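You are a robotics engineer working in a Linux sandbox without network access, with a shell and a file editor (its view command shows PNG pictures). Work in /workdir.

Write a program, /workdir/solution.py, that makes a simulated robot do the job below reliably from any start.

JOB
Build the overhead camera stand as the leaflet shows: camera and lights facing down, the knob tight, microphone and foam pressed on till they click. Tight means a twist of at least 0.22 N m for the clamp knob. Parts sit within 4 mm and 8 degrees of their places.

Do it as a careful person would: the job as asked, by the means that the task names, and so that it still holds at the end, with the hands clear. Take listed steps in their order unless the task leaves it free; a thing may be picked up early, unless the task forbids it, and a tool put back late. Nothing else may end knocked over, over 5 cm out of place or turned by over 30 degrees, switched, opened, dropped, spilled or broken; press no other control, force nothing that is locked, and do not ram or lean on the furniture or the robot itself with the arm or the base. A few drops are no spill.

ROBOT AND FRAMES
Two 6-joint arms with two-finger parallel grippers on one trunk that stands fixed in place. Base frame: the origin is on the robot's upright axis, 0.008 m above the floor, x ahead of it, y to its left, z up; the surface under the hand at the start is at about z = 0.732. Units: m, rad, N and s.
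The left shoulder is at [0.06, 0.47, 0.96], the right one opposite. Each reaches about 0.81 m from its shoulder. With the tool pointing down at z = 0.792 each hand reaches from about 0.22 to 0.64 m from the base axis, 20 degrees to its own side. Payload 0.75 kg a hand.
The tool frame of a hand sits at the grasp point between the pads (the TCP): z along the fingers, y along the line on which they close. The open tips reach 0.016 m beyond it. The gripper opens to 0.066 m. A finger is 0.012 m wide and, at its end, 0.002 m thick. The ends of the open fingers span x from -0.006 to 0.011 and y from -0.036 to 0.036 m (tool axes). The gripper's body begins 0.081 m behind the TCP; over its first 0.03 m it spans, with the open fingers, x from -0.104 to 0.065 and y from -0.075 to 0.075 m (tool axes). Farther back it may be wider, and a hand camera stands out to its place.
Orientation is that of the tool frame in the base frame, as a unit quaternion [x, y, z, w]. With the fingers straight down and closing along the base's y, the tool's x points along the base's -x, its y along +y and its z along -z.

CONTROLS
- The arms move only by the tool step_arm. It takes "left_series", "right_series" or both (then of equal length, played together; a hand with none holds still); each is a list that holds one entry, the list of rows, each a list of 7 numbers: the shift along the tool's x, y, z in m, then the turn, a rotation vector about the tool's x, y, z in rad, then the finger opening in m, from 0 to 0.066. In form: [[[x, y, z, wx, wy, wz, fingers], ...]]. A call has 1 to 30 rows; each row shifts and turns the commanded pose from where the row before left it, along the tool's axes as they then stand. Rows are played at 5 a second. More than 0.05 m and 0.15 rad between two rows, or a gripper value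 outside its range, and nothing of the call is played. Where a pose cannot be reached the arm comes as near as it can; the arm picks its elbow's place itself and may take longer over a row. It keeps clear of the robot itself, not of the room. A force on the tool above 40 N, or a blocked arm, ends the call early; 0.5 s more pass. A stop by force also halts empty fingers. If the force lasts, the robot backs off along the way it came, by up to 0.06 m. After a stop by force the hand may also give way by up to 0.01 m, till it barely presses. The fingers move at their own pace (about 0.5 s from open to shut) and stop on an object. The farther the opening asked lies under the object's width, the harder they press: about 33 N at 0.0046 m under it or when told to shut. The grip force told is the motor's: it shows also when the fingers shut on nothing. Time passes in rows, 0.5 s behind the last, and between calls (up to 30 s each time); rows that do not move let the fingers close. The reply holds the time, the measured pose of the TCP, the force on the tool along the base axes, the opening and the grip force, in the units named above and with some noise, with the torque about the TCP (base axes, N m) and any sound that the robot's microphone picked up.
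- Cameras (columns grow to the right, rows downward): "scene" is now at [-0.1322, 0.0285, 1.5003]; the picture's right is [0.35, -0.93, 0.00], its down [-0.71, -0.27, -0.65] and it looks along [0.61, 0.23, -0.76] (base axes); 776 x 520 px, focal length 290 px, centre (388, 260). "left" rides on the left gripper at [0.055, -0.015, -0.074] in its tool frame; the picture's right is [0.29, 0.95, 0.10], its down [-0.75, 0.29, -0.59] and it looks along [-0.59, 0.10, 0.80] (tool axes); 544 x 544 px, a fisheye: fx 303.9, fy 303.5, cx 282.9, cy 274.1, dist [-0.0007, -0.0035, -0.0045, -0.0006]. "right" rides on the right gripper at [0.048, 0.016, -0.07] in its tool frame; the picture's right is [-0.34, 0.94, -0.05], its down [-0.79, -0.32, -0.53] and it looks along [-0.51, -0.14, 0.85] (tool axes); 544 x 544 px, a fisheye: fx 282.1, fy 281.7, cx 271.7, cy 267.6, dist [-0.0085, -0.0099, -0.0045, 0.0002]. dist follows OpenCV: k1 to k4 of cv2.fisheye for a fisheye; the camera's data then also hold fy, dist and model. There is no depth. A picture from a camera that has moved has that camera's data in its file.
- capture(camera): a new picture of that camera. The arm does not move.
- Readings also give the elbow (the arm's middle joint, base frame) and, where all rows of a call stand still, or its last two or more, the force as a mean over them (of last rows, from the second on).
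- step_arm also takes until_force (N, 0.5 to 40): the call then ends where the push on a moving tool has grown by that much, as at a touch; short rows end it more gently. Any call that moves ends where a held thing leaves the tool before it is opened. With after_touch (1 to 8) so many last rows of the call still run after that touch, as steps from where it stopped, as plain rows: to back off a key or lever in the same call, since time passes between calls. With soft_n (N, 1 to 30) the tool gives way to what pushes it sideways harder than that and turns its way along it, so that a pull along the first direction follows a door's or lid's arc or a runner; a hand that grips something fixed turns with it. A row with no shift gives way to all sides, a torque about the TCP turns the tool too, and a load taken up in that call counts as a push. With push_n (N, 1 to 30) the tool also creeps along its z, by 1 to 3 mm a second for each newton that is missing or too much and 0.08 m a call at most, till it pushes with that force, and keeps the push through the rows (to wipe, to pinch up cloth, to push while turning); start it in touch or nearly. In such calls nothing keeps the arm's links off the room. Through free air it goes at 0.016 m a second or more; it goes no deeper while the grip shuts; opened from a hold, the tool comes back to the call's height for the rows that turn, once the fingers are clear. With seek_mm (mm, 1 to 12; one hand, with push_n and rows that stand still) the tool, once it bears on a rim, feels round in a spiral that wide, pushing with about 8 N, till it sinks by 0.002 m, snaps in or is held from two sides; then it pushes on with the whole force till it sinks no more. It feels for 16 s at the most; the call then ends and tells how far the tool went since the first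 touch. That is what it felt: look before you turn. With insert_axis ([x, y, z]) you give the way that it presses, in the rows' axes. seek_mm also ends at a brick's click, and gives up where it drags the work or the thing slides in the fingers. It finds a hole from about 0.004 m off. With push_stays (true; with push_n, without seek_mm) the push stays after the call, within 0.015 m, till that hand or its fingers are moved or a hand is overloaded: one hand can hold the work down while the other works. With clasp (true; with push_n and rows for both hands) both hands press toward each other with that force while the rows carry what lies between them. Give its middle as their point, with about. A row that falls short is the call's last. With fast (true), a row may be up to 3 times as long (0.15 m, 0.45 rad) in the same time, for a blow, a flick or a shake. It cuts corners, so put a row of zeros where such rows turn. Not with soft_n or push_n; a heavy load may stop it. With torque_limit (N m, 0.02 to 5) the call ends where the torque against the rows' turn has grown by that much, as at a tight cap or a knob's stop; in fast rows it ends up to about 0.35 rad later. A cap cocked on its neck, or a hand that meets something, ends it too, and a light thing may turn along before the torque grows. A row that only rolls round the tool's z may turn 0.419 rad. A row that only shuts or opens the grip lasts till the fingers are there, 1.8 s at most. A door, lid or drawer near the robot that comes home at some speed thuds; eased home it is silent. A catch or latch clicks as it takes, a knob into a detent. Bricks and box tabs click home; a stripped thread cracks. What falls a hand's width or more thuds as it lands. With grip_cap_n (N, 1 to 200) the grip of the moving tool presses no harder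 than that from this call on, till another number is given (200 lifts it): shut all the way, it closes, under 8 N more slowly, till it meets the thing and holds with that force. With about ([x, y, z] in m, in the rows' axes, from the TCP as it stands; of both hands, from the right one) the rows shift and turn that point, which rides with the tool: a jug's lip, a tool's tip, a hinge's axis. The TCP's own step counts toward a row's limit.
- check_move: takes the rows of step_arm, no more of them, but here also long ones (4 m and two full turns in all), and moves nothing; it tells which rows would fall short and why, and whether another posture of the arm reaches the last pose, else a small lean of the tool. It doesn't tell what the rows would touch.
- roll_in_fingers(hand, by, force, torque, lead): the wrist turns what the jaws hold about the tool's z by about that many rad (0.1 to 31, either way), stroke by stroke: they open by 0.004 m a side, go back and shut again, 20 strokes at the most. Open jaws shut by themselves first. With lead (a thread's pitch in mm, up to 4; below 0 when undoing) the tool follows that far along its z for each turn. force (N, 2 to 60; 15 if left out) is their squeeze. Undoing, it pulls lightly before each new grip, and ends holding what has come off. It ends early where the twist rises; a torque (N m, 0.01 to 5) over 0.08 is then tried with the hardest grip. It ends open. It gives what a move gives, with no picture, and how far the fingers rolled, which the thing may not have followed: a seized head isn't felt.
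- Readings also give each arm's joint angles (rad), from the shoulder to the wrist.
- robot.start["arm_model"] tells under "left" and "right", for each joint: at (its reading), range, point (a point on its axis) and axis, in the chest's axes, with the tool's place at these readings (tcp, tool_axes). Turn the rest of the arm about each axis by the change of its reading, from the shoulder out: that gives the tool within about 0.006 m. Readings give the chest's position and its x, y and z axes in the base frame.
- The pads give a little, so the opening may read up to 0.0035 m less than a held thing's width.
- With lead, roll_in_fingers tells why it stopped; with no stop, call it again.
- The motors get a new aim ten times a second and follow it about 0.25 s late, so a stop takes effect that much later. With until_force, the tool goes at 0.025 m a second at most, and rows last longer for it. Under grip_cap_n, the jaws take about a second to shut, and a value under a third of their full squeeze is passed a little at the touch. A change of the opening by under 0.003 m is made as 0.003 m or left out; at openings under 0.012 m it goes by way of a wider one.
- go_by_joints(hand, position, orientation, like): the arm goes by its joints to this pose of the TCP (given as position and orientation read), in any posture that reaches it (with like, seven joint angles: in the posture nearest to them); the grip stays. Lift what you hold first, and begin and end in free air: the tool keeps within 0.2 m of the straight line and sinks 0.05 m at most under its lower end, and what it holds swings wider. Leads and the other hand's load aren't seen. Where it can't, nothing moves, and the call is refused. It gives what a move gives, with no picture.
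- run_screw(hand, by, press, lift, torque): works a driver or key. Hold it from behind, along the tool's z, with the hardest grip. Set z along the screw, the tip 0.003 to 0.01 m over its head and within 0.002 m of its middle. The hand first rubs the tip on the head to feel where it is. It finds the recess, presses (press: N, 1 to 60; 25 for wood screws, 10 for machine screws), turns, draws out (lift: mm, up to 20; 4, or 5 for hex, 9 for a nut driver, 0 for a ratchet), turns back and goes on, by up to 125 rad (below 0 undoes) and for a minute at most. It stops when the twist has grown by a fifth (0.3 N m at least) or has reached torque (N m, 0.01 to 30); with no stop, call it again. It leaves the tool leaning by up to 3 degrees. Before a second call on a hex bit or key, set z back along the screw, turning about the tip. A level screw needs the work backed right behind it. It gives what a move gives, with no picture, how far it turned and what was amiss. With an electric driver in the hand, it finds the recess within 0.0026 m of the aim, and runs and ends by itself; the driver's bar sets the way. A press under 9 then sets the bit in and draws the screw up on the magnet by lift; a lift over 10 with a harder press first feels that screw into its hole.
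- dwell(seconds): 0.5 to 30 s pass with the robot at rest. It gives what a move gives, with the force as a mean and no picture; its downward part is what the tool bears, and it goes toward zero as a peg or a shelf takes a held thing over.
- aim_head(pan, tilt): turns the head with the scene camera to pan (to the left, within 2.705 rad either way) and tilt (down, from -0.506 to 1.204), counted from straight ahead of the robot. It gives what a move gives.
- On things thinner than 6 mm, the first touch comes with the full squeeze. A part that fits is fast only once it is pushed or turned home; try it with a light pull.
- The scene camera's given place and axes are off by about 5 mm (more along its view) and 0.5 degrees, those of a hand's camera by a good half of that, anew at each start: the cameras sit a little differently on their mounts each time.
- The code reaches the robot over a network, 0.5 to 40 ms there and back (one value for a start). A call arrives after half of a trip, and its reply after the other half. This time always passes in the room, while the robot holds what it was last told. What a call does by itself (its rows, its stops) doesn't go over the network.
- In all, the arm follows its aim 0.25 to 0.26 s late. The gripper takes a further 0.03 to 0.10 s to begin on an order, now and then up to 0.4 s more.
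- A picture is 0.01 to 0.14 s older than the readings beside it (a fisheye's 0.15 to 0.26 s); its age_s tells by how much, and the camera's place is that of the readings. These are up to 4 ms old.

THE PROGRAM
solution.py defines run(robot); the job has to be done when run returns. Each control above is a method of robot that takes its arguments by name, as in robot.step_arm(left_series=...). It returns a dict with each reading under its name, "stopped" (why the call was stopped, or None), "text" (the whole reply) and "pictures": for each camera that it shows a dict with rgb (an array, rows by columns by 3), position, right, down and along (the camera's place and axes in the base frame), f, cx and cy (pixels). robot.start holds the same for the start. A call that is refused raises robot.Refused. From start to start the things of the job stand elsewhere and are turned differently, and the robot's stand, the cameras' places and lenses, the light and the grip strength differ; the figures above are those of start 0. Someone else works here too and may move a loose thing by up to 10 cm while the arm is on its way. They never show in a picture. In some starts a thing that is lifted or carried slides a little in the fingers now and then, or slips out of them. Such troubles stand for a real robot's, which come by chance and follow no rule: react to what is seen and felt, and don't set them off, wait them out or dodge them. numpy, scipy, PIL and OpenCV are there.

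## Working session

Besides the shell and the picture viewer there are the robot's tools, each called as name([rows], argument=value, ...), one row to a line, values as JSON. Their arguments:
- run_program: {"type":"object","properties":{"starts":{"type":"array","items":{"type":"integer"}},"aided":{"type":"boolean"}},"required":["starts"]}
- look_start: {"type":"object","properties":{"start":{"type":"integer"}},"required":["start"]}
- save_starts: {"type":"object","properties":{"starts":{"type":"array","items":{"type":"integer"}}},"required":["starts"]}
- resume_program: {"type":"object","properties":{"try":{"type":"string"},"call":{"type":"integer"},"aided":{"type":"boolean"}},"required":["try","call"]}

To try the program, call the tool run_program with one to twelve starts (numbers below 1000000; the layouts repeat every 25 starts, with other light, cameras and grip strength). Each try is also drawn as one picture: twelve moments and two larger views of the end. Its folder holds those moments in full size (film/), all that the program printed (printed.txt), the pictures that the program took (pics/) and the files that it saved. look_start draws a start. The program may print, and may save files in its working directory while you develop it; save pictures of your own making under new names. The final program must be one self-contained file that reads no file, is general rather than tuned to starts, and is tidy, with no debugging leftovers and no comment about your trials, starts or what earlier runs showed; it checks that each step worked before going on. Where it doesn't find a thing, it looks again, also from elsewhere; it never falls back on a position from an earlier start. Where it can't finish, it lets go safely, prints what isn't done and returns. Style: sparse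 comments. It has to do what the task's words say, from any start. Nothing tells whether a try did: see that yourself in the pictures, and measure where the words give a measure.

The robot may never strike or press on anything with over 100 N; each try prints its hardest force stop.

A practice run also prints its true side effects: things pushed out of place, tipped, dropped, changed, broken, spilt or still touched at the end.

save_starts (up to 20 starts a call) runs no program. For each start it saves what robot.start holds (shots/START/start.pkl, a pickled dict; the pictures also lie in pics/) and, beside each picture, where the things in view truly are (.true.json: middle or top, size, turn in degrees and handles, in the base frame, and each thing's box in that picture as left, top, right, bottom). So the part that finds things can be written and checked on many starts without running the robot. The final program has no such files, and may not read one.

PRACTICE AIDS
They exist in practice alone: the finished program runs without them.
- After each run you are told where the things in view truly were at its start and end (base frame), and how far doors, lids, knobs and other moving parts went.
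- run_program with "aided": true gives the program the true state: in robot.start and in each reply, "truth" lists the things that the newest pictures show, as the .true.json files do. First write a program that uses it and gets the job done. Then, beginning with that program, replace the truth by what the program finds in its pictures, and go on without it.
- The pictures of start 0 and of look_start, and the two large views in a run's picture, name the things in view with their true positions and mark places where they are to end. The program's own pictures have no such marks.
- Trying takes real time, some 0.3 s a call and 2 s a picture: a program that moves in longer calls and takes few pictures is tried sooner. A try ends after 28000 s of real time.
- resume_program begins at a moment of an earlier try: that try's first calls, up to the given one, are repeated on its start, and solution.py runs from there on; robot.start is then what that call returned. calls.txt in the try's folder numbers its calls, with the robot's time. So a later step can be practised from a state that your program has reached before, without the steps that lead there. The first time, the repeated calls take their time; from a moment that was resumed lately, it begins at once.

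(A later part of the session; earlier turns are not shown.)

run_program(starts=[18], aided=true)

```text
start 18: the program crashed; ended at 14 s after 11 calls; force stops 0; side effects: none; picture: runs/017_start18/film.png
truly, at the start (base frame, m): stand base middle [0.442, 0.152, 0.775], turned -86.0 degrees; post middle [0.578, 0.149, 0.752], turned -79.0 degrees; lamp yoke middle [0.564, 0.509, 0.753], turned -71.0 degrees; spacer block middle [0.31, -0.052, 0.741], turned -92.0 degrees; boom middle [0.472, -0.015, 0.765], turned 86.0 degrees; washer middle [0.432, 0.38, 0.751], turned -82.0 degrees; counterweight middle [0.415, 0.3, 0.751], turned -67.0 degrees; camera middle [0.489, -0.105, 0.756], turned -131.0 degrees; puck light middle [0.417, 0.502, 0.756], turned -162.0 degrees; puck light middle [0.316, 0.373, 0.756], turned 8.0 degrees; spare battery middle [0.628, -0.078, 0.751], turned 34.0 degrees; clamp knob middle [0.336, 0.519, 0.752], turned -113.0 degrees; microphone middle [0.656, -0.266, 0.743], turned -167.0 degrees; foam windshield middle [0.377, -0.132, 0.754], turned -143.0 degrees; camera stand board middle [0.483, 0.161, 0.743], turned -85.0 degrees
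truly, at the end (base frame, m): stand base middle [0.442, 0.152, 0.775], turned -86.0 degrees; post middle [0.578, 0.149, 0.752], turned -79.0 degrees; lamp yoke middle [0.564, 0.509, 0.753], turned -71.0 degrees; spacer block middle [0.31, -0.052, 0.741], turned -92.0 degrees; boom middle [0.472, -0.015, 0.765], turned 86.0 degrees; washer middle [0.432, 0.38, 0.751], turned -82.0 degrees; counterweight middle [0.415, 0.3, 0.751], turned -67.0 degrees; camera middle [0.489, -0.105, 0.756], turned -131.0 degrees; puck light middle [0.417, 0.502, 0.756], turned -162.0 degrees; puck light middle [0.316, 0.373, 0.756], turned 8.0 degrees; spare battery middle [0.628, -0.078, 0.751], turned 34.0 degrees; clamp knob middle [0.336, 0.519, 0.752], turned -113.0 degrees; microphone middle [0.656, -0.266, 0.743], turned -167.0 degrees; foam windshield middle [0.377, -0.132, 0.754], turned -143.0 degrees
Traceback (most recent call last):
  File "solution.py", line 1752, in run
    q=L.postures(T);q=q[strain(q).argmin()];log(q);L.travel([np.clip(q,LOWEST,HIGHEST)]);L.set_fingers(.04)
                                                   ~~~~~~~~^^^^^^^^^^^^^^^^^^^^^^^^^^^^^
  File "solution.py", line 812, in travel
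    self.send(np.array([np.interp(marks, along, joint) for joint in fine.T]).T)
    ~~~~~~~~~^^^^^^^^^^^^^^^^^^^^^^^^^^^^^^^^^^^^^^^^^^^^^^^^^^^^^^^^^^^^^^^^^^
  File "solution.py", line 782, in send
    raise Trouble(f"the {self.name} arm stopped: {reason}")
<run_path>.Trouble: the left arm stopped: out of reach
```

```bash
cd /workdir && ls -la . src dev && wc -l src/*.py && cat mk.sh
```

```text
.:
total 132
drwxr-xr-x 10 agent agent  4096 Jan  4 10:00 .
drwxr-xr-x 22 root  root   4096 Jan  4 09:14 ..
drwxr-xr-x  2 agent agent  4096 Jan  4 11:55 __pycache__
drwxr-xr-x  3 agent agent  4096 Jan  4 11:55 dev
-rwxr-xr-x  1 agent agent   109 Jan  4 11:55 mk.sh
drwxr-xr-x  2 agent agent  4096 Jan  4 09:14 pics
drwxr-xr-x 34 agent agent  4096 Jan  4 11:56 runs
drwxr-xr-x 27 agent agent  4096 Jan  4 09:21 shots
-rw-r--r--  1 agent agent 86921 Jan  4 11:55 solution.py
drwxr-xr-x  2 agent agent  4096 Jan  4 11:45 src
drwxr-xr-x  3 agent agent  4096 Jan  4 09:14 start0
drwxr-xr-x  4 agent agent  4096 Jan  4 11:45 tmp

dev:
total 216
drwxr-xr-x  3 agent agent 4096 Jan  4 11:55 .
drwxr-xr-x 10 agent agent 4096 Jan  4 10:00 ..
drwxr-xr-x  2 agent agent 4096 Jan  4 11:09 __pycache__
-rw-r--r--  1 agent agent  940 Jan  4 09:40 an1.py
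-rw-r--r--  1 agent agent 1066 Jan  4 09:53 an10.py
-rw-r--r--  1 agent agent  554 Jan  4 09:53 an11.py
-rw-r--r--  1 agent agent 1556 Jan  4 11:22 an12.py
-rw-r--r--  1 agent agent  826 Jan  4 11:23 an13.py
-rw-r--r--  1 agent agent 1265 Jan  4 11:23 an14.py
-rw-r--r--  1 agent agent  931 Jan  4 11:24 an15.py
-rw-r--r--  1 agent agent 1587 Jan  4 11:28 an16.py
-rw-r--r--  1 agent agent 2141 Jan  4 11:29 an17.py
-rw-r--r--  1 agent agent 1621 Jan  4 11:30 an18.py
-rw-r--r--  1 agent agent 1772 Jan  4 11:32 an19.py
-rw-r--r--  1 agent agent 1479 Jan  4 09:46 an2.py
-rw-r--r--  1 agent agent 1099 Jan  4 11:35 an20.py
-rw-r--r--  1 agent agent 1385 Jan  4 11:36 an21.py
-rw-r--r--  1 agent agent  892 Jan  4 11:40 an22.py
-rw-r--r--  1 agent agent 1209 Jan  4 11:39 an23.py
-rw-r--r--  1 agent agent  230 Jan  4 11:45 an24.py
-rw-r--r--  1 agent agent  925 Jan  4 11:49 an25.py
-rw-r--r--  1 agent agent 1539 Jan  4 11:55 an26.py
-rw-r--r--  1 agent agent  852 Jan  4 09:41 an3.py
-rw-r--r--  1 agent agent 1341 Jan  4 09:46 an4.py
-rw-r--r--  1 agent agent 2033 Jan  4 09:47 an5.py
-rw-r--r--  1 agent agent  679 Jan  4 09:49 an6.py
-rw-r--r--  1 agent agent 1519 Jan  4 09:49 an7.py
-rw-r--r--  1 agent agent 1037 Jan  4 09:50 an8.py
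-rw-r--r--  1 agent agent 2036 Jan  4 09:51 an9.py
-rw-r--r--  1 agent agent 3716 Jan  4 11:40 data.py
-rw-r--r--  1 agent agent 3953 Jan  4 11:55 dbg.py
-rw-r--r--  1 agent agent 1969 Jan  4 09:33 e1.py
-rw-r--r--  1 agent agent 1863 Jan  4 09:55 e2.py
-rw-r--r--  1 agent agent 7377 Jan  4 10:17 e3.py
-rw-r--r--  1 agent agent 1074 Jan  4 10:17 e4.py
-rw-r--r--  1 agent agent 1843 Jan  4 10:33 e5.py
-rw-r--r--  1 agent agent 3478 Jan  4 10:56 e6.py
-rw-r--r--  1 agent agent 1414 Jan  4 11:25 e7.py
-rw-r--r--  1 agent agent 1128 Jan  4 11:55 e8.py
-rw-r--r--  1 agent agent 1885 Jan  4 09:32 fit0.py
-rw-r--r--  1 agent agent 1196 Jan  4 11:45 lib.py
-rw-r--r--  1 agent agent 6979 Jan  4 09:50 models.py
-rw-r--r--  1 agent agent  462 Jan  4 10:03 mont.py
-rw-r--r--  1 agent agent  176 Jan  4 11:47 p25.sh
-rw-r--r--  1 agent agent 2609 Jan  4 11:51 plan25.py
-rw-r--r--  1 agent agent 1436 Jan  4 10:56 replay.py
-rw-r--r--  1 agent agent  378 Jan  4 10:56 resume.py
-rw-r--r--  1 agent agent 1621 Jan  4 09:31 u.py
-rw-r--r--  1 agent agent 5136 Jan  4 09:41 v0.py
-rw-r--r--  1 agent agent 4226 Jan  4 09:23 x0.py

src:
total 108
drwxr-xr-x  2 agent agent  4096 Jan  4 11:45 .
drwxr-xr-x 10 agent agent  4096 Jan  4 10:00 ..
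-rw-r--r--  1 agent agent  2926 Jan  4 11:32 a_geom.py
-rw-r--r--  1 agent agent  6596 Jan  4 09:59 b_shape.py
-rw-r--r--  1 agent agent 10235 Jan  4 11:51 c_parts.py
-rw-r--r--  1 agent agent  9089 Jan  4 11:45 d_view.py
-rw-r--r--  1 agent agent 10334 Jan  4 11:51 e_arm.py
-rw-r--r--  1 agent agent 10053 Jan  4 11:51 f_world.py
-rw-r--r--  1 agent agent  6900 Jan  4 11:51 g_space.py
-rw-r--r--  1 agent agent  7697 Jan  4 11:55 h_plan.py
-rw-r--r--  1 agent agent 13475 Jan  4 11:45 i_find.py
-rw-r--r--  1 agent agent  4535 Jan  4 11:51 j_build.py
  119 src/a_geom.py
  140 src/b_shape.py
  233 src/c_parts.py
  171 src/d_view.py
  203 src/e_arm.py
  219 src/f_world.py
  129 src/g_space.py
  145 src/h_plan.py
  239 src/i_find.py
   80 src/j_build.py
 1678 total
#!/bin/bash
cd /workdir; cat src/[a-z]_*.py dev/dbg.py "$@" > solution.py; python3 -m py_compile solution.py
```

```bash
cd /workdir && cat src/a_geom.py src/b_shape.py
```

```text
"""Builds the overhead camera stand.

The parts are found by colour and located by fitting their edges in the hand cameras' pictures. One Kalman
filter holds their poses together with the arms' joint offsets, the camera mounts and the kit's size.
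Each part is then picked (and regripped if need be), sighted over its seat, lowered by feel and checked.
"""
import functools
import heapq
import itertools

import cv2
import numpy as np
from scipy.spatial import ConvexHull
from scipy.spatial.transform import Rotation

MM = 0.001
DEG = np.pi / 180
X, Y, Z = np.eye(3)
norm = np.linalg.norm


class Trouble(Exception):
    """A step did not work."""


# ---------------------------------------------------------------- geometry

def unit(v):
    v = np.asarray(v, float)
    return v / np.maximum(norm(v, axis=-1, keepdims=True), 1e-12)


def rot(vector):
    return cv2.Rodrigues(np.asarray(vector, float))[0]


def rotvec(R):
    return Rotation.from_matrix(R).as_rotvec()


def pose(R=np.eye(3), p=np.zeros(3)):
    T = np.zeros(np.broadcast_shapes(np.shape(R)[:-2], np.shape(p)[:-1]) + (4, 4))
    T[..., :3, :3], T[..., :3, 3], T[..., 3, 3] = R, p, 1
    return T


def turn(axis, angles):
    """Poses turned about a coordinate axis (0, 1 or 2)."""
    i, j = (axis + 1) % 3, (axis + 2) % 3
    T = np.tile(np.eye(4), np.shape(angles) + (1, 1))
    T[..., i, i] = T[..., j, j] = np.cos(angles)
    T[..., j, i] = np.sin(angles)
    T[..., i, j] = -T[..., j, i]
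    return T


def spins(count):
    return turn(2, np.arange(count) * 2 * np.pi / count)


def inv(T):
    R = np.swapaxes(T[..., :3, :3], -1, -2)
    return pose(R, -(R @ T[..., :3, 3:])[..., 0])


def apply(T, points):
    shift = T[..., None, :3, 3] if np.ndim(points) > 1 else T[..., :3, 3]
    return np.asarray(points) @ np.swapaxes(T[..., :3, :3], -1, -2) + shift


def moved(T, shift):
    return pose(T[..., :3, :3], T[..., :3, 3] + shift)


def turned(T, R, pivot):
    return pose(R, pivot - R @ pivot) @ T


def step(d):
    """The pose of a shift and a rotation vector."""
    return pose(rot(d[3:]), d[:3])


def gap(A, B):
    """The step from A to B in the axes of A."""
    D = inv(A) @ B
    return np.r_[D[:3, 3], rotvec(D[:3, :3])]


def skew(v):
    return np.array([[0, -v[2], v[1]], [v[2], 0, -v[0]], [-v[1], v[0], 0]])


def adjoint(T):
    A = np.zeros((6, 6))
    A[:3, :3] = A[3:, 3:] = T[:3, :3]
    A[:3, 3:] = skew(T[:3, 3]) @ T[:3, :3]
    return A


def swing(a, b):
    """The shortest rotation from direction a to direction b."""
    return rot(unit(np.cross(a, b) + 1e-11 * X) * angle(a, b))


def angle(a, b):
    return np.arctan2(norm(np.cross(a, b), axis=-1), np.sum(np.multiply(a, b), -1))


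def heading(v):
    return np.arctan2(v[..., 1], v[..., 0])


def ramp(value, zero, one):
    return np.clip((value - zero) / (one - zero), 0, 1)


def wrap(a, period=2 * np.pi):
    return (a + period / 2) % period - period / 2


# ---------------------------------------------------------------- shapes

class Shape:
    """A part as convex solids, sampled edges and coloured spots. Built in mm, kept in m."""

    def __init__(self, scale, pitch=2.0):
        self.k, self.pitch = scale * MM, pitch
        self.edges = np.zeros((0, 14))      # point, tangent, two face normals, drawn (1) or sunk (-1), number
        self.spots = np.zeros((0, 7))       # point, normal, colour
        self.solids, self.corners, self.cones = [], [], []

    def _edge(self, points, tangents, n1, n2, line=False):
        rows = np.zeros((len(points), 14))
        rows[:, :3], rows[:, 3:6], rows[:, 6:9], rows[:, 9:12] = points * self.k, tangents, n1, n2
        rows[:, 12:] = line, len(self.edges)
        self.edges = np.vstack([self.edges, rows])

    def segment(self, a, b, n1=Z, n2=Z, line=False):
        a, b = np.array(a, float), np.array(b, float)
        length = norm(b - a)
        n = int(np.ceil(2 * (length / self.pitch) ** 0.7))
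        end = min(0.3, 1.5 / length)
        self._edge(a + np.linspace(end, 1 - end, n)[:, None] * (b - a), unit(b - a), n1, n2, line)

    def circle(self, x, y, r, z, face=1, wall=0):
        n = int(np.ceil(4 * (np.pi * r / self.pitch) ** 0.7)) + 4
        a = np.arange(n) * 2 * np.pi / n
        out = np.c_[np.cos(a), np.sin(a), 0 * a]
        self._edge([x, y, z] + r * out, np.cross(Z, out), face * Z, wall * out if wall else face * Z)

    def outline(self, x0, x1, y0, y1, z, face=1, sunk=False):
        ring = [(x0, y0, z), (x1, y0, z), (x1, y1, z), (x0, y1, z)]
        for a, b in zip(ring, np.roll(ring, -1, 0)):
            self.segment(a, b, face * Z, face * Z, -sunk)

    def solid(self, corners):
        corners = np.array(corners, float) * self.k
        self.corners.append(corners)
        self.solids.append(np.unique(ConvexHull(corners).equations.round(7), axis=0))

    def prism(self, ring, z0, z1, foot=True):
        ring = np.c_[ring, np.zeros(len(ring))]
        after = np.roll(ring, -1, 0)
        walls = unit(np.cross(after - ring, Z))
        for a, b, wall, before in zip(ring, after, walls, np.roll(walls, 1, 0)):
            self.segment(a + z1 * Z, b + z1 * Z, Z, wall)
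            if foot:
                self.segment(a + z0 * Z, b + z0 * Z, -Z, wall)
            self.segment(a + z0 * Z, a + z1 * Z, before, wall)
        self.solid(np.vstack([ring + z0 * Z, ring + z1 * Z]))

    def box(self, x0, x1, y0, y1, z0, z1, foot=True):
        (x0, x1), (y0, y1) = sorted((x0, x1)), sorted((y0, y1))
        self.prism([(x0, y0), (x1, y0), (x1, y1), (x0, y1)], z0, z1, foot)

    def tray(self, x, y, half_x, half_y, z0, z1, wall=2.8):
        for k in (-1, 1):
            self.box(x + k * half_x, x + k * (half_x - wall), y - half_y, y + half_y, z0, z1, foot=False)
            for j in (-1, 1):
                self.box(x + k * (half_x - wall), x + k * 0.46 * half_x, y + j * half_y, y + j * (half_y - wall),
                         z0, z1, foot=False)

    def round(self, r, z0, z1, x=0, y=0, top=None, rims=(-1, 1)):
        top = top or r
        for face in rims:
            self.circle(x, y, *((top, z1) if face > 0 else (r, z0)), face, 1)
        self.cones.append(np.array([x, y, r, top, z0, z1]) * self.k)
        self.solid([(x + s * np.cos(a), y + s * np.sin(a), z)
                    for a in np.arange(12) * np.pi / 6 for s, z in ((r, z0), (top, z1))])

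    def paint(self, colour, points, normals=Z):
        rows = np.zeros((len(points), 7))
        rows[:, :3], rows[:, 3:6], rows[:, 6] = np.array(points) * self.k, normals, COLOURS.index(colour)
        self.spots = np.vstack([self.spots, rows])

    def paint_ring(self, colour, r, z, face=1, x=0, y=0, n=10):
        a = (np.arange(n) + 0.5) * 2 * np.pi / n
        out = np.c_[np.cos(a), np.sin(a), 0 * a]
        self.paint(colour, [x, y, z] + r * out, face * Z if face else out)

    def finish(self, prune=True):
        """Drops the edges that lie inside the part or on a joint between its solids."""
        e, keep = self.edges, np.ones(len(self.edges), bool)
        n1, n2 = e[:, 6:9], e[:, 9:12]
        for probe in (0.6 * n1 - 0.2 * n2, 0.6 * n2 - 0.2 * n1):
            keep &= depth_in(self.solids, e[:, :3] + probe * MM) < 0
        self.edges = e[keep | (e[:, 12] < 0) | (not prune)]
        self.points = np.vstack(self.corners)
        self.middle = (self.points.min(0) + self.points.max(0)) / 2
        self.radius = norm(self.points - self.middle, axis=1).max()
        return self

    def seen_from(self, eye):
        """The edge samples that show from a point given in the part's frame."""
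        e = self.edges
        ray = unit(eye - e[:, :3])
        f1, f2 = (ray * e[:, 6:9]).sum(1), (ray * e[:, 9:12]).sum(1)
        rows = [e[np.maximum(f1, f2) > 0.12]]
        for i, (x, y, r0, r1, z0, z1) in enumerate(self.cones):
            d = norm(eye[:2] - [x, y])
            r = r0 + (r1 - r0) * (eye[2] - z0) / (z1 - z0)
            if d < 1.15 * abs(r) or d < 0.3 * abs(eye[2] - z0):
                continue
            u = np.linspace(0.15, 0.85, max(2, int((z1 - z0) / self.k / self.pitch)))[:, None]
            for side in (-1, 1):
                out = rot(Z * (heading(eye - [x, y, 0]) + side * np.arccos(r / d)))[:, 0]
                a, b = [x, y, z0] + r0 * out, [x, y, z1] + r1 * out
                rest = np.r_[unit(b - a), out, out, 0, -2 * i - 1 - (side > 0)]
                rows.append(np.c_[a + u * (b - a), np.tile(rest, (len(u), 1))])
        e = np.vstack(rows)
        lifted = e[:, :3] + 1.5 * MM * e[:, 6:9] * (e[:, 12:13] < 0)
        return e[~hidden(self.solids, eye, lifted, -0.25 * MM)]


def stack(solids):
    return np.vstack(solids), np.cumsum([0] + [len(s) for s in solids[:-1]])


def placed(solids, T):
    back = inv(T)
    return [s @ back for s in solids]


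def depth_in(solids, points):
    """How deep each point lies in the nearest solid; negative outside."""
    planes, starts = stack(solids)
    return -np.maximum.reduceat(points @ planes[:, :3].T + planes[:, 3], starts, 1).min(1)


def hidden(solids, eye, points, margin):
    if not solids or not len(points):
        return np.zeros(len(points), bool)
    planes, starts = stack(solids)
    slope = ((points - eye) @ planes[:, :3].T).astype(np.float32) + 1e-12
    t = (margin - planes[:, :3] @ eye - planes[:, 3]).astype(np.float32) / slope
    enter = np.maximum.reduceat(np.where(slope < 0, t, 0), starts, 1)
    leave = np.minimum.reduceat(np.where(slope > 0, t, 1), starts, 1)
    return (np.maximum(enter, 0) < np.minimum(leave, 1)).any(1)
```

```bash
cd /workdir && cat src/c_parts.py
```

```text
# ---------------------------------------------------------------- the kit
# Sizes in mm. Each part's z is up as built, its y points to the stand's rear and its origin is at its foot.

COLOURS = ("dark", "pale", "red", "orange", "yellow", "green", "blue")


def draw_board(m):
    m.box(-400, 400, -160, 160, -8, 0, foot=False)
    ribs = [(x, y, 20, 3) for x in (-350, -190) for y in (36, 82)] + [(x, 108, 4, 12) for x in (-330, -210)]
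    for x, y, a, b in ribs + [(180, 63, 18, 3.5), (180, -110, 30, 3), (279, -103, 6, 15), (325, -103, 2, 15)]:
        m.box(x - a, x + a, y - b, y + b, 0, 8, foot=False)
    m.round(8, 0, 7, -235, -30, rims=())


def draw_leaflet(m):
    face = unit([0, -270, 130])
    corners = [(-213, 0, 0), (213, 0, 0), (213, 130, 270), (-213, 130, 270)]
    for a, b in zip(corners, np.roll(corners, -1, 0)):
        m.segment(a, b, face, face)
    m.solid(corners + [(-213, 196, 0), (213, 196, 0)])
    m.paint("pale", [(x, 130 * u, 270 * u) for x in (-195, -100, 0, 100, 195) for u in (0.06, 0.3, 0.6, 0.85)], face)


def draw_base(m):
    m.box(-99.7, 99.7, -151.7, 27.7, 2.8, 12)
    m.box(-18.6, 18.6, -18.6, 18.6, 12, 67.3)
    m.outline(-10.1, 10.1, -10.1, 10.1, 66.1, sunk=True)
    for x in range(-80, 81, 20):
        m.segment((x, -144, 12), (x, -20, 12), line=True)
    for y in range(-132, -31, 20):
        m.segment((-92, y, 12), (92, y, 12), line=True)
    m.tray(62, 0, 28.5, 19.5, 12, 17.6)
    m.paint("dark", [(x, y, 12) for x in (-90, -50, 50, 90) for y in (-142, -82, -42, 23)])


def draw_post(m):
    m.box(-10, 10, -10, 10, 0, 150.3)
    m.box(-6, 6, -6, 6, 150.3, 207, foot=False)
    m.round(3.75, 207, 222.7, rims=(1,))
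    for side in spins(4)[:, :3, 0]:
        m.paint("pale", [(10 if z < 150 else 6) * side + z * Z for z in range(8, 205, 16)], side)


def draw_hub(m, height, colour):
    m.box(-13.95, 13.95, -13.95, 13.95, 0.3, height - 0.3)
    for z, face in ((0.3, -1), (height - 0.3, 1)):
        m.outline(-6.15, 6.15, -6.15, 6.15, z, face)
        m.paint_ring(colour, 11, z, face, n=8)
    for side in spins(4)[:, :3, 0]:
        m.paint(colour, [14 * side + k * np.cross(side, Z) + height / 2 * Z for k in (-8, 8)], side)


def draw_yoke(m):
    draw_hub(m, 22, "red")
    m.box(-92, 92, -28, -13.95, 0.3, 7.4)
    for k in (-1, 1):
        m.box(68 * k, 92 * k, -53, -28, 0.3, 7.4)
        m.box(58 * k, 102 * k, -97, -53, 0.3, 7.4)
        for z, face in ((0.3, -1), (7.4, 1)):
            m.circle(80 * k, -75, 15.45, z, face)
            m.paint("red", [(x * k, y, z) for x, y in ((25, -21), (55, -21), (80, -21), (80, -45), (64, -91),
                                                      (96, -91), (64, -59), (96, -59))], face * Z)


def draw_boom(m):
    draw_hub(m, 22, "blue")
    m.box(-12, 12, 13.95, 69.7, 0.3, 7.6)
    m.box(-12, 12, -76.2, -13.95, 0.3, 7.6)
    m.box(-32.8, 32.8, -123.8, -76.2, 0.3, 7)
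    m.round(3.6, 7.6, 31.3, y=56, rims=(1,))
    m.round(3.2, 7.6, 17, y=-48, rims=(1,))
    m.tray(0, -100, 32.8, 23.8, 7, 13.6)
    for z, face in ((0.3, -1), (7.6, 1)):
        m.circle(12.2, -100, 12.45, min(z, 7), face)
        m.paint("blue", [(x, y, z) for x in (-8, 8) for y in (64, 30, -30, -65)]
                + [(-22, -88, z), (-22, -112, z), (-8, -100, z), (24, -116, z), (24, -84, z)], face * Z)


def draw_spacer(m):
    draw_hub(m, 14, "dark")


def draw_ring(m, radius, height, bore, colour):
    m.round(radius, 0, height)
    m.paint_ring(colour, radius, height / 2, 0)
    for z, face in ((0, -1), (height, 1)):
        m.circle(0, 0, bore, z, face)
        m.paint_ring(colour, 0.7 * radius, z, face)


def draw_washer(m):
    draw_ring(m, 12, 3, 4.3, "pale")


def draw_weight(m):
    draw_ring(m, 19, 18, 4.5, "yellow")


def draw_knob(m):
    m.prism(17 * spins(6)[:, :2, 0], 8, 20)
    m.round(9, 0, 8, rims=(-1,))
    m.circle(0, 0, 4.15, 20)
    m.paint_ring("dark", 10, 20)
    m.paint_ring("dark", 12, 8, -1)
    m.paint_ring("dark", 14.8, 14, 0, n=6)


def draw_puck(m):
    m.round(20, 9.6, 27.3)
    m.round(14.8, 0.3, 9.6, rims=(-1,))
    m.circle(0, 0, 5.1, 28)
    m.paint_ring("dark", 13, 27.3)
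    m.paint_ring("dark", 20, 18, 0)
    m.paint_ring("yellow", 2, 28, n=4)
    m.paint_ring("pale", 14.8, 4, 0)
    m.paint_ring("pale", 8, 0.3, -1)


def draw_battery(m):
    m.box(-25, 25, -16, 16, 0.5, 17.6)
    m.outline(-10.3, 10.3, -4.75, 4.75, 17.8)
    m.paint("pale", [(x, 0, 17.8) for x in (-6, 0, 6)])
    for k in (-1, 1):
        m.paint("green", [(x, y, 9 + 8.6 * k) for x in (-18, 0, 18) for y in (-11, 11)], k * Z)
        m.paint("green", [(x, 16 * k, 9) for x in (-18, 0, 18)], k * Y)
        m.paint("green", [(25 * k, y, 9) for y in (-9, 9)], k * X)


def draw_camera(m):
    m.box(-28.7, 28.7, -19.9, 19.9, 8.2, 30.5)
    m.round(11.7, 0, 8.2, x=12.2, rims=(-1,))
    m.outline(-25.4, 15.6, -16.2, 16.2, 31)
    m.circle(22, 9.1, 3.1, 31)
    m.paint("dark", [(x, y, 31) for x in (-21, -5, 10) for y in (-10, 10)])
    m.paint("pale", [(22, y, 30.5) for y in (-14, -8, -2)])
    m.paint_ring("red", 0.5, 31, x=22, y=9.1, n=2)
    for k in (-1, 1):
        m.paint("pale", [(x, 20 * k, 20) for x in (-18, 0, 18)], k * Y)
        m.paint("pale", [(29 * k, y, 20) for y in (-10, 10)], k * X)
        m.paint("pale", [(x, 10 * k, 8.2) for x in (-22, -10)], -Z)


def draw_microphone(m):
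    m.round(9, 0, 26)
    m.round(5.9, 26, 37, rims=(-1,))
    m.round(5.9, 37, 39, top=4, rims=(1,))
    m.circle(0, 0, 3.6, 0, -1)
    for colour, radius, z in (("pale", 9, 6), ("pale", 9, 19), ("dark", 5.9, 30), ("dark", 5.9, 35)):
        m.paint_ring(colour, radius, z, 0)
    m.paint_ring("dark", 2, 39, n=3)


def draw_foam(m):
    m.round(12, 0, 19)
    m.round(12, 19, 25, top=8.9, rims=(1,))
    m.circle(0, 0, 6.2, 0, -1)
    for radius, z, face in ((12, 5, 0), (12, 15, 0), (5, 25, 1), (9, 0, -1)):
        m.paint_ring("orange", radius, z, face)


def finger_shape(opening):
    m = Shape(1, 1.5)
    for k in (-1, 1):
        a, b, c, d, e, f, g, h, *root = (np.array([x, k * (y + opening / MM / 2), z]) for x, y, z in (
            (-1.5, -0.1, 16), (8.6, -0.1, 16), (-17.6, 4.3, -30), (17.2, 4.8, -30), (8.6, 1.45, 16), (17.2, 22.7, -30),
            (-1.5, 1.45, 16), (-17.6, 22.7, -30), (-24, 2, -54), (-24, 24, -54), (22, 2, -42), (22, 25, -42),
            (30, 0, -53), (30, 24, -53), (24, 0, -80), (24, 24, -80)))
        flank = unit(np.cross(Y, b - d))
        m.segment(a, c, -k * Y, -X)
        m.segment(b, d, -k * Y, flank)
        m.segment(e, f, flank, k * unit(np.cross(e - f, X)))
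        m.segment(a, b, -k * Y, Z)
        m.solid([a, b, c, d, e, f, g, h])
        m.solid([c, d, f, h] + root[:4])
        m.solid(root)
    return m.finish(prune=False)


class Kind:
    """What a part looks like, where it goes and how it may be held.

    seat: the part that carries it and its place there; rise: how far above that it first meets its seat,
    of which lead is a loose fit; drop: how far above its seat it has to be let go; press: how hard it is pressed on;
    sides: turns about z that leave it the same (0: round); flips: it fits either way up;
    grips: middle, closing axis and width of each pinch, with how far the fingertips reach past the middle.
    """

    def __init__(self, draw, colours, seat=None, rise=0, sides=1, grips=(), flips=False, pitch=1.5,
                 lead=0, drop=0, clicks=False):
        self.draw, self.seat, self.sides, self.grips, self.pitch = draw, seat, sides, grips, pitch
        self.heights, self.clicks = np.array([rise, rise - lead, drop]) * MM, clicks
        self.colours = [COLOURS.index(colour) for colour in colours.split()]
        self.keyed = sides in (1, 2, 4)
        self.twins = spins(sides or 24)
        if flips:
            self.twins = np.concatenate([self.twins, self.twins @ turn(0, np.pi)])


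HUB_GRIPS = [((0, -1, 12), X, 28, 7), ((0, 0, 16), Y, 28, 4), ((0, 0, 17), X, 28, 2)]
PUCK_GRIPS = [((0, 0, 19), Y, 40, 4), ((0, 0, 22), Y, 40, 2)]
KIT = {
    "board": Kind(draw_board, "", pitch=5),
    "leaflet": Kind(draw_leaflet, "pale", pitch=7),
    "base": Kind(draw_base, "dark", pitch=3),
    "post": Kind(draw_post, "pale", ("base", 0, 0, 12), 55.5, 4,
                 [((0, 0, z), Y, 20, b) for z, b in ((100, 6), (125, 6), (78, 5), (110, 2), (140, 2), (50, 2), (25, 2))],
                 pitch=2.5),
    "yoke": Kind(draw_yoke, "red", ("post", 0, 0, 150), 73, 1,
                 HUB_GRIPS + [((x, -21, 4), Y, 14, 2) for x in (-40, 40)], pitch=3, lead=16),
    "spacer": Kind(draw_spacer, "dark", ("post", 0, 0, 172), 51, 4, [((0, 0, 7), Y, 28, 2), ((0, 0, 11), Y, 28, 1)],
                   flips=True, lead=16),
    "boom": Kind(draw_boom, "blue", ("post", 0, 0, 186), 37, 1,
                 HUB_GRIPS + [((0, y, 4), X, 24, 2) for y in (-30, -62)], pitch=2.5, lead=16),
    "washer": Kind(draw_washer, "pale", ("post", 0, 0, 208), 15, 0, [((0, 0, 1.5), Y, 24, b) for b in (2.5, 0.9)],
                   flips=True, drop=4),
    "knob": Kind(draw_knob, "dark", ("post", 0, 0, 211), 12, 6,
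                 [((0, 0, z), axis, 33.5, b) for z, b in ((14, 5), (16, 2)) for axis in (Y, X)]),
    "battery": Kind(draw_battery, "green", ("base", 62, 0, 12), 6, 2,
                    [((0, 0, 11), Y, 32, 2), ((0, 0, 12), X, 50, 2)] + [((x, 0, 13), Y, 32, 2) for x in (-16, 16)]
                    + [((0, y, 13), X, 50, 2) for y in (-10, 10)]),
    "first light": Kind(draw_puck, "dark", ("yoke", 80, -75, -2.2), 9.5, 0, PUCK_GRIPS),
    "second light": Kind(draw_puck, "dark", ("yoke", -80, -75, -2.2), 9.5, 0, PUCK_GRIPS),
    "weight": Kind(draw_weight, "yellow", ("boom", 0, 56, 8), 24, 0, [((0, 0, 9), Y, 38, 3), ((0, 0, 13), Y, 38, 2)],
                   flips=True),
    "camera": Kind(draw_camera, "pale dark", ("boom", 0, -100, -0.5), 8, 1,
                   [((0, 0, 22), Y, 40, 4), ((0, 0, 23), X, 58, 4)] + [((x, 0, 24), Y, 40, 3) for x in (-15, 15)]),
    "microphone": Kind(draw_microphone, "pale dark", ("boom", 0, -48, 8), 10, 0,
                       [((0, 0, z), Y, 18, b) for z, b in ((16, 4), (20, 2), (8, 2))], clicks=True),
    "foam": Kind(draw_foam, "orange", ("microphone", 0, 0, 26), 13, 0, [((0, 0, 12), Y, 24, 5), ((0, 0, 15), Y, 24, 2)],
                 clicks=True),
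}
```

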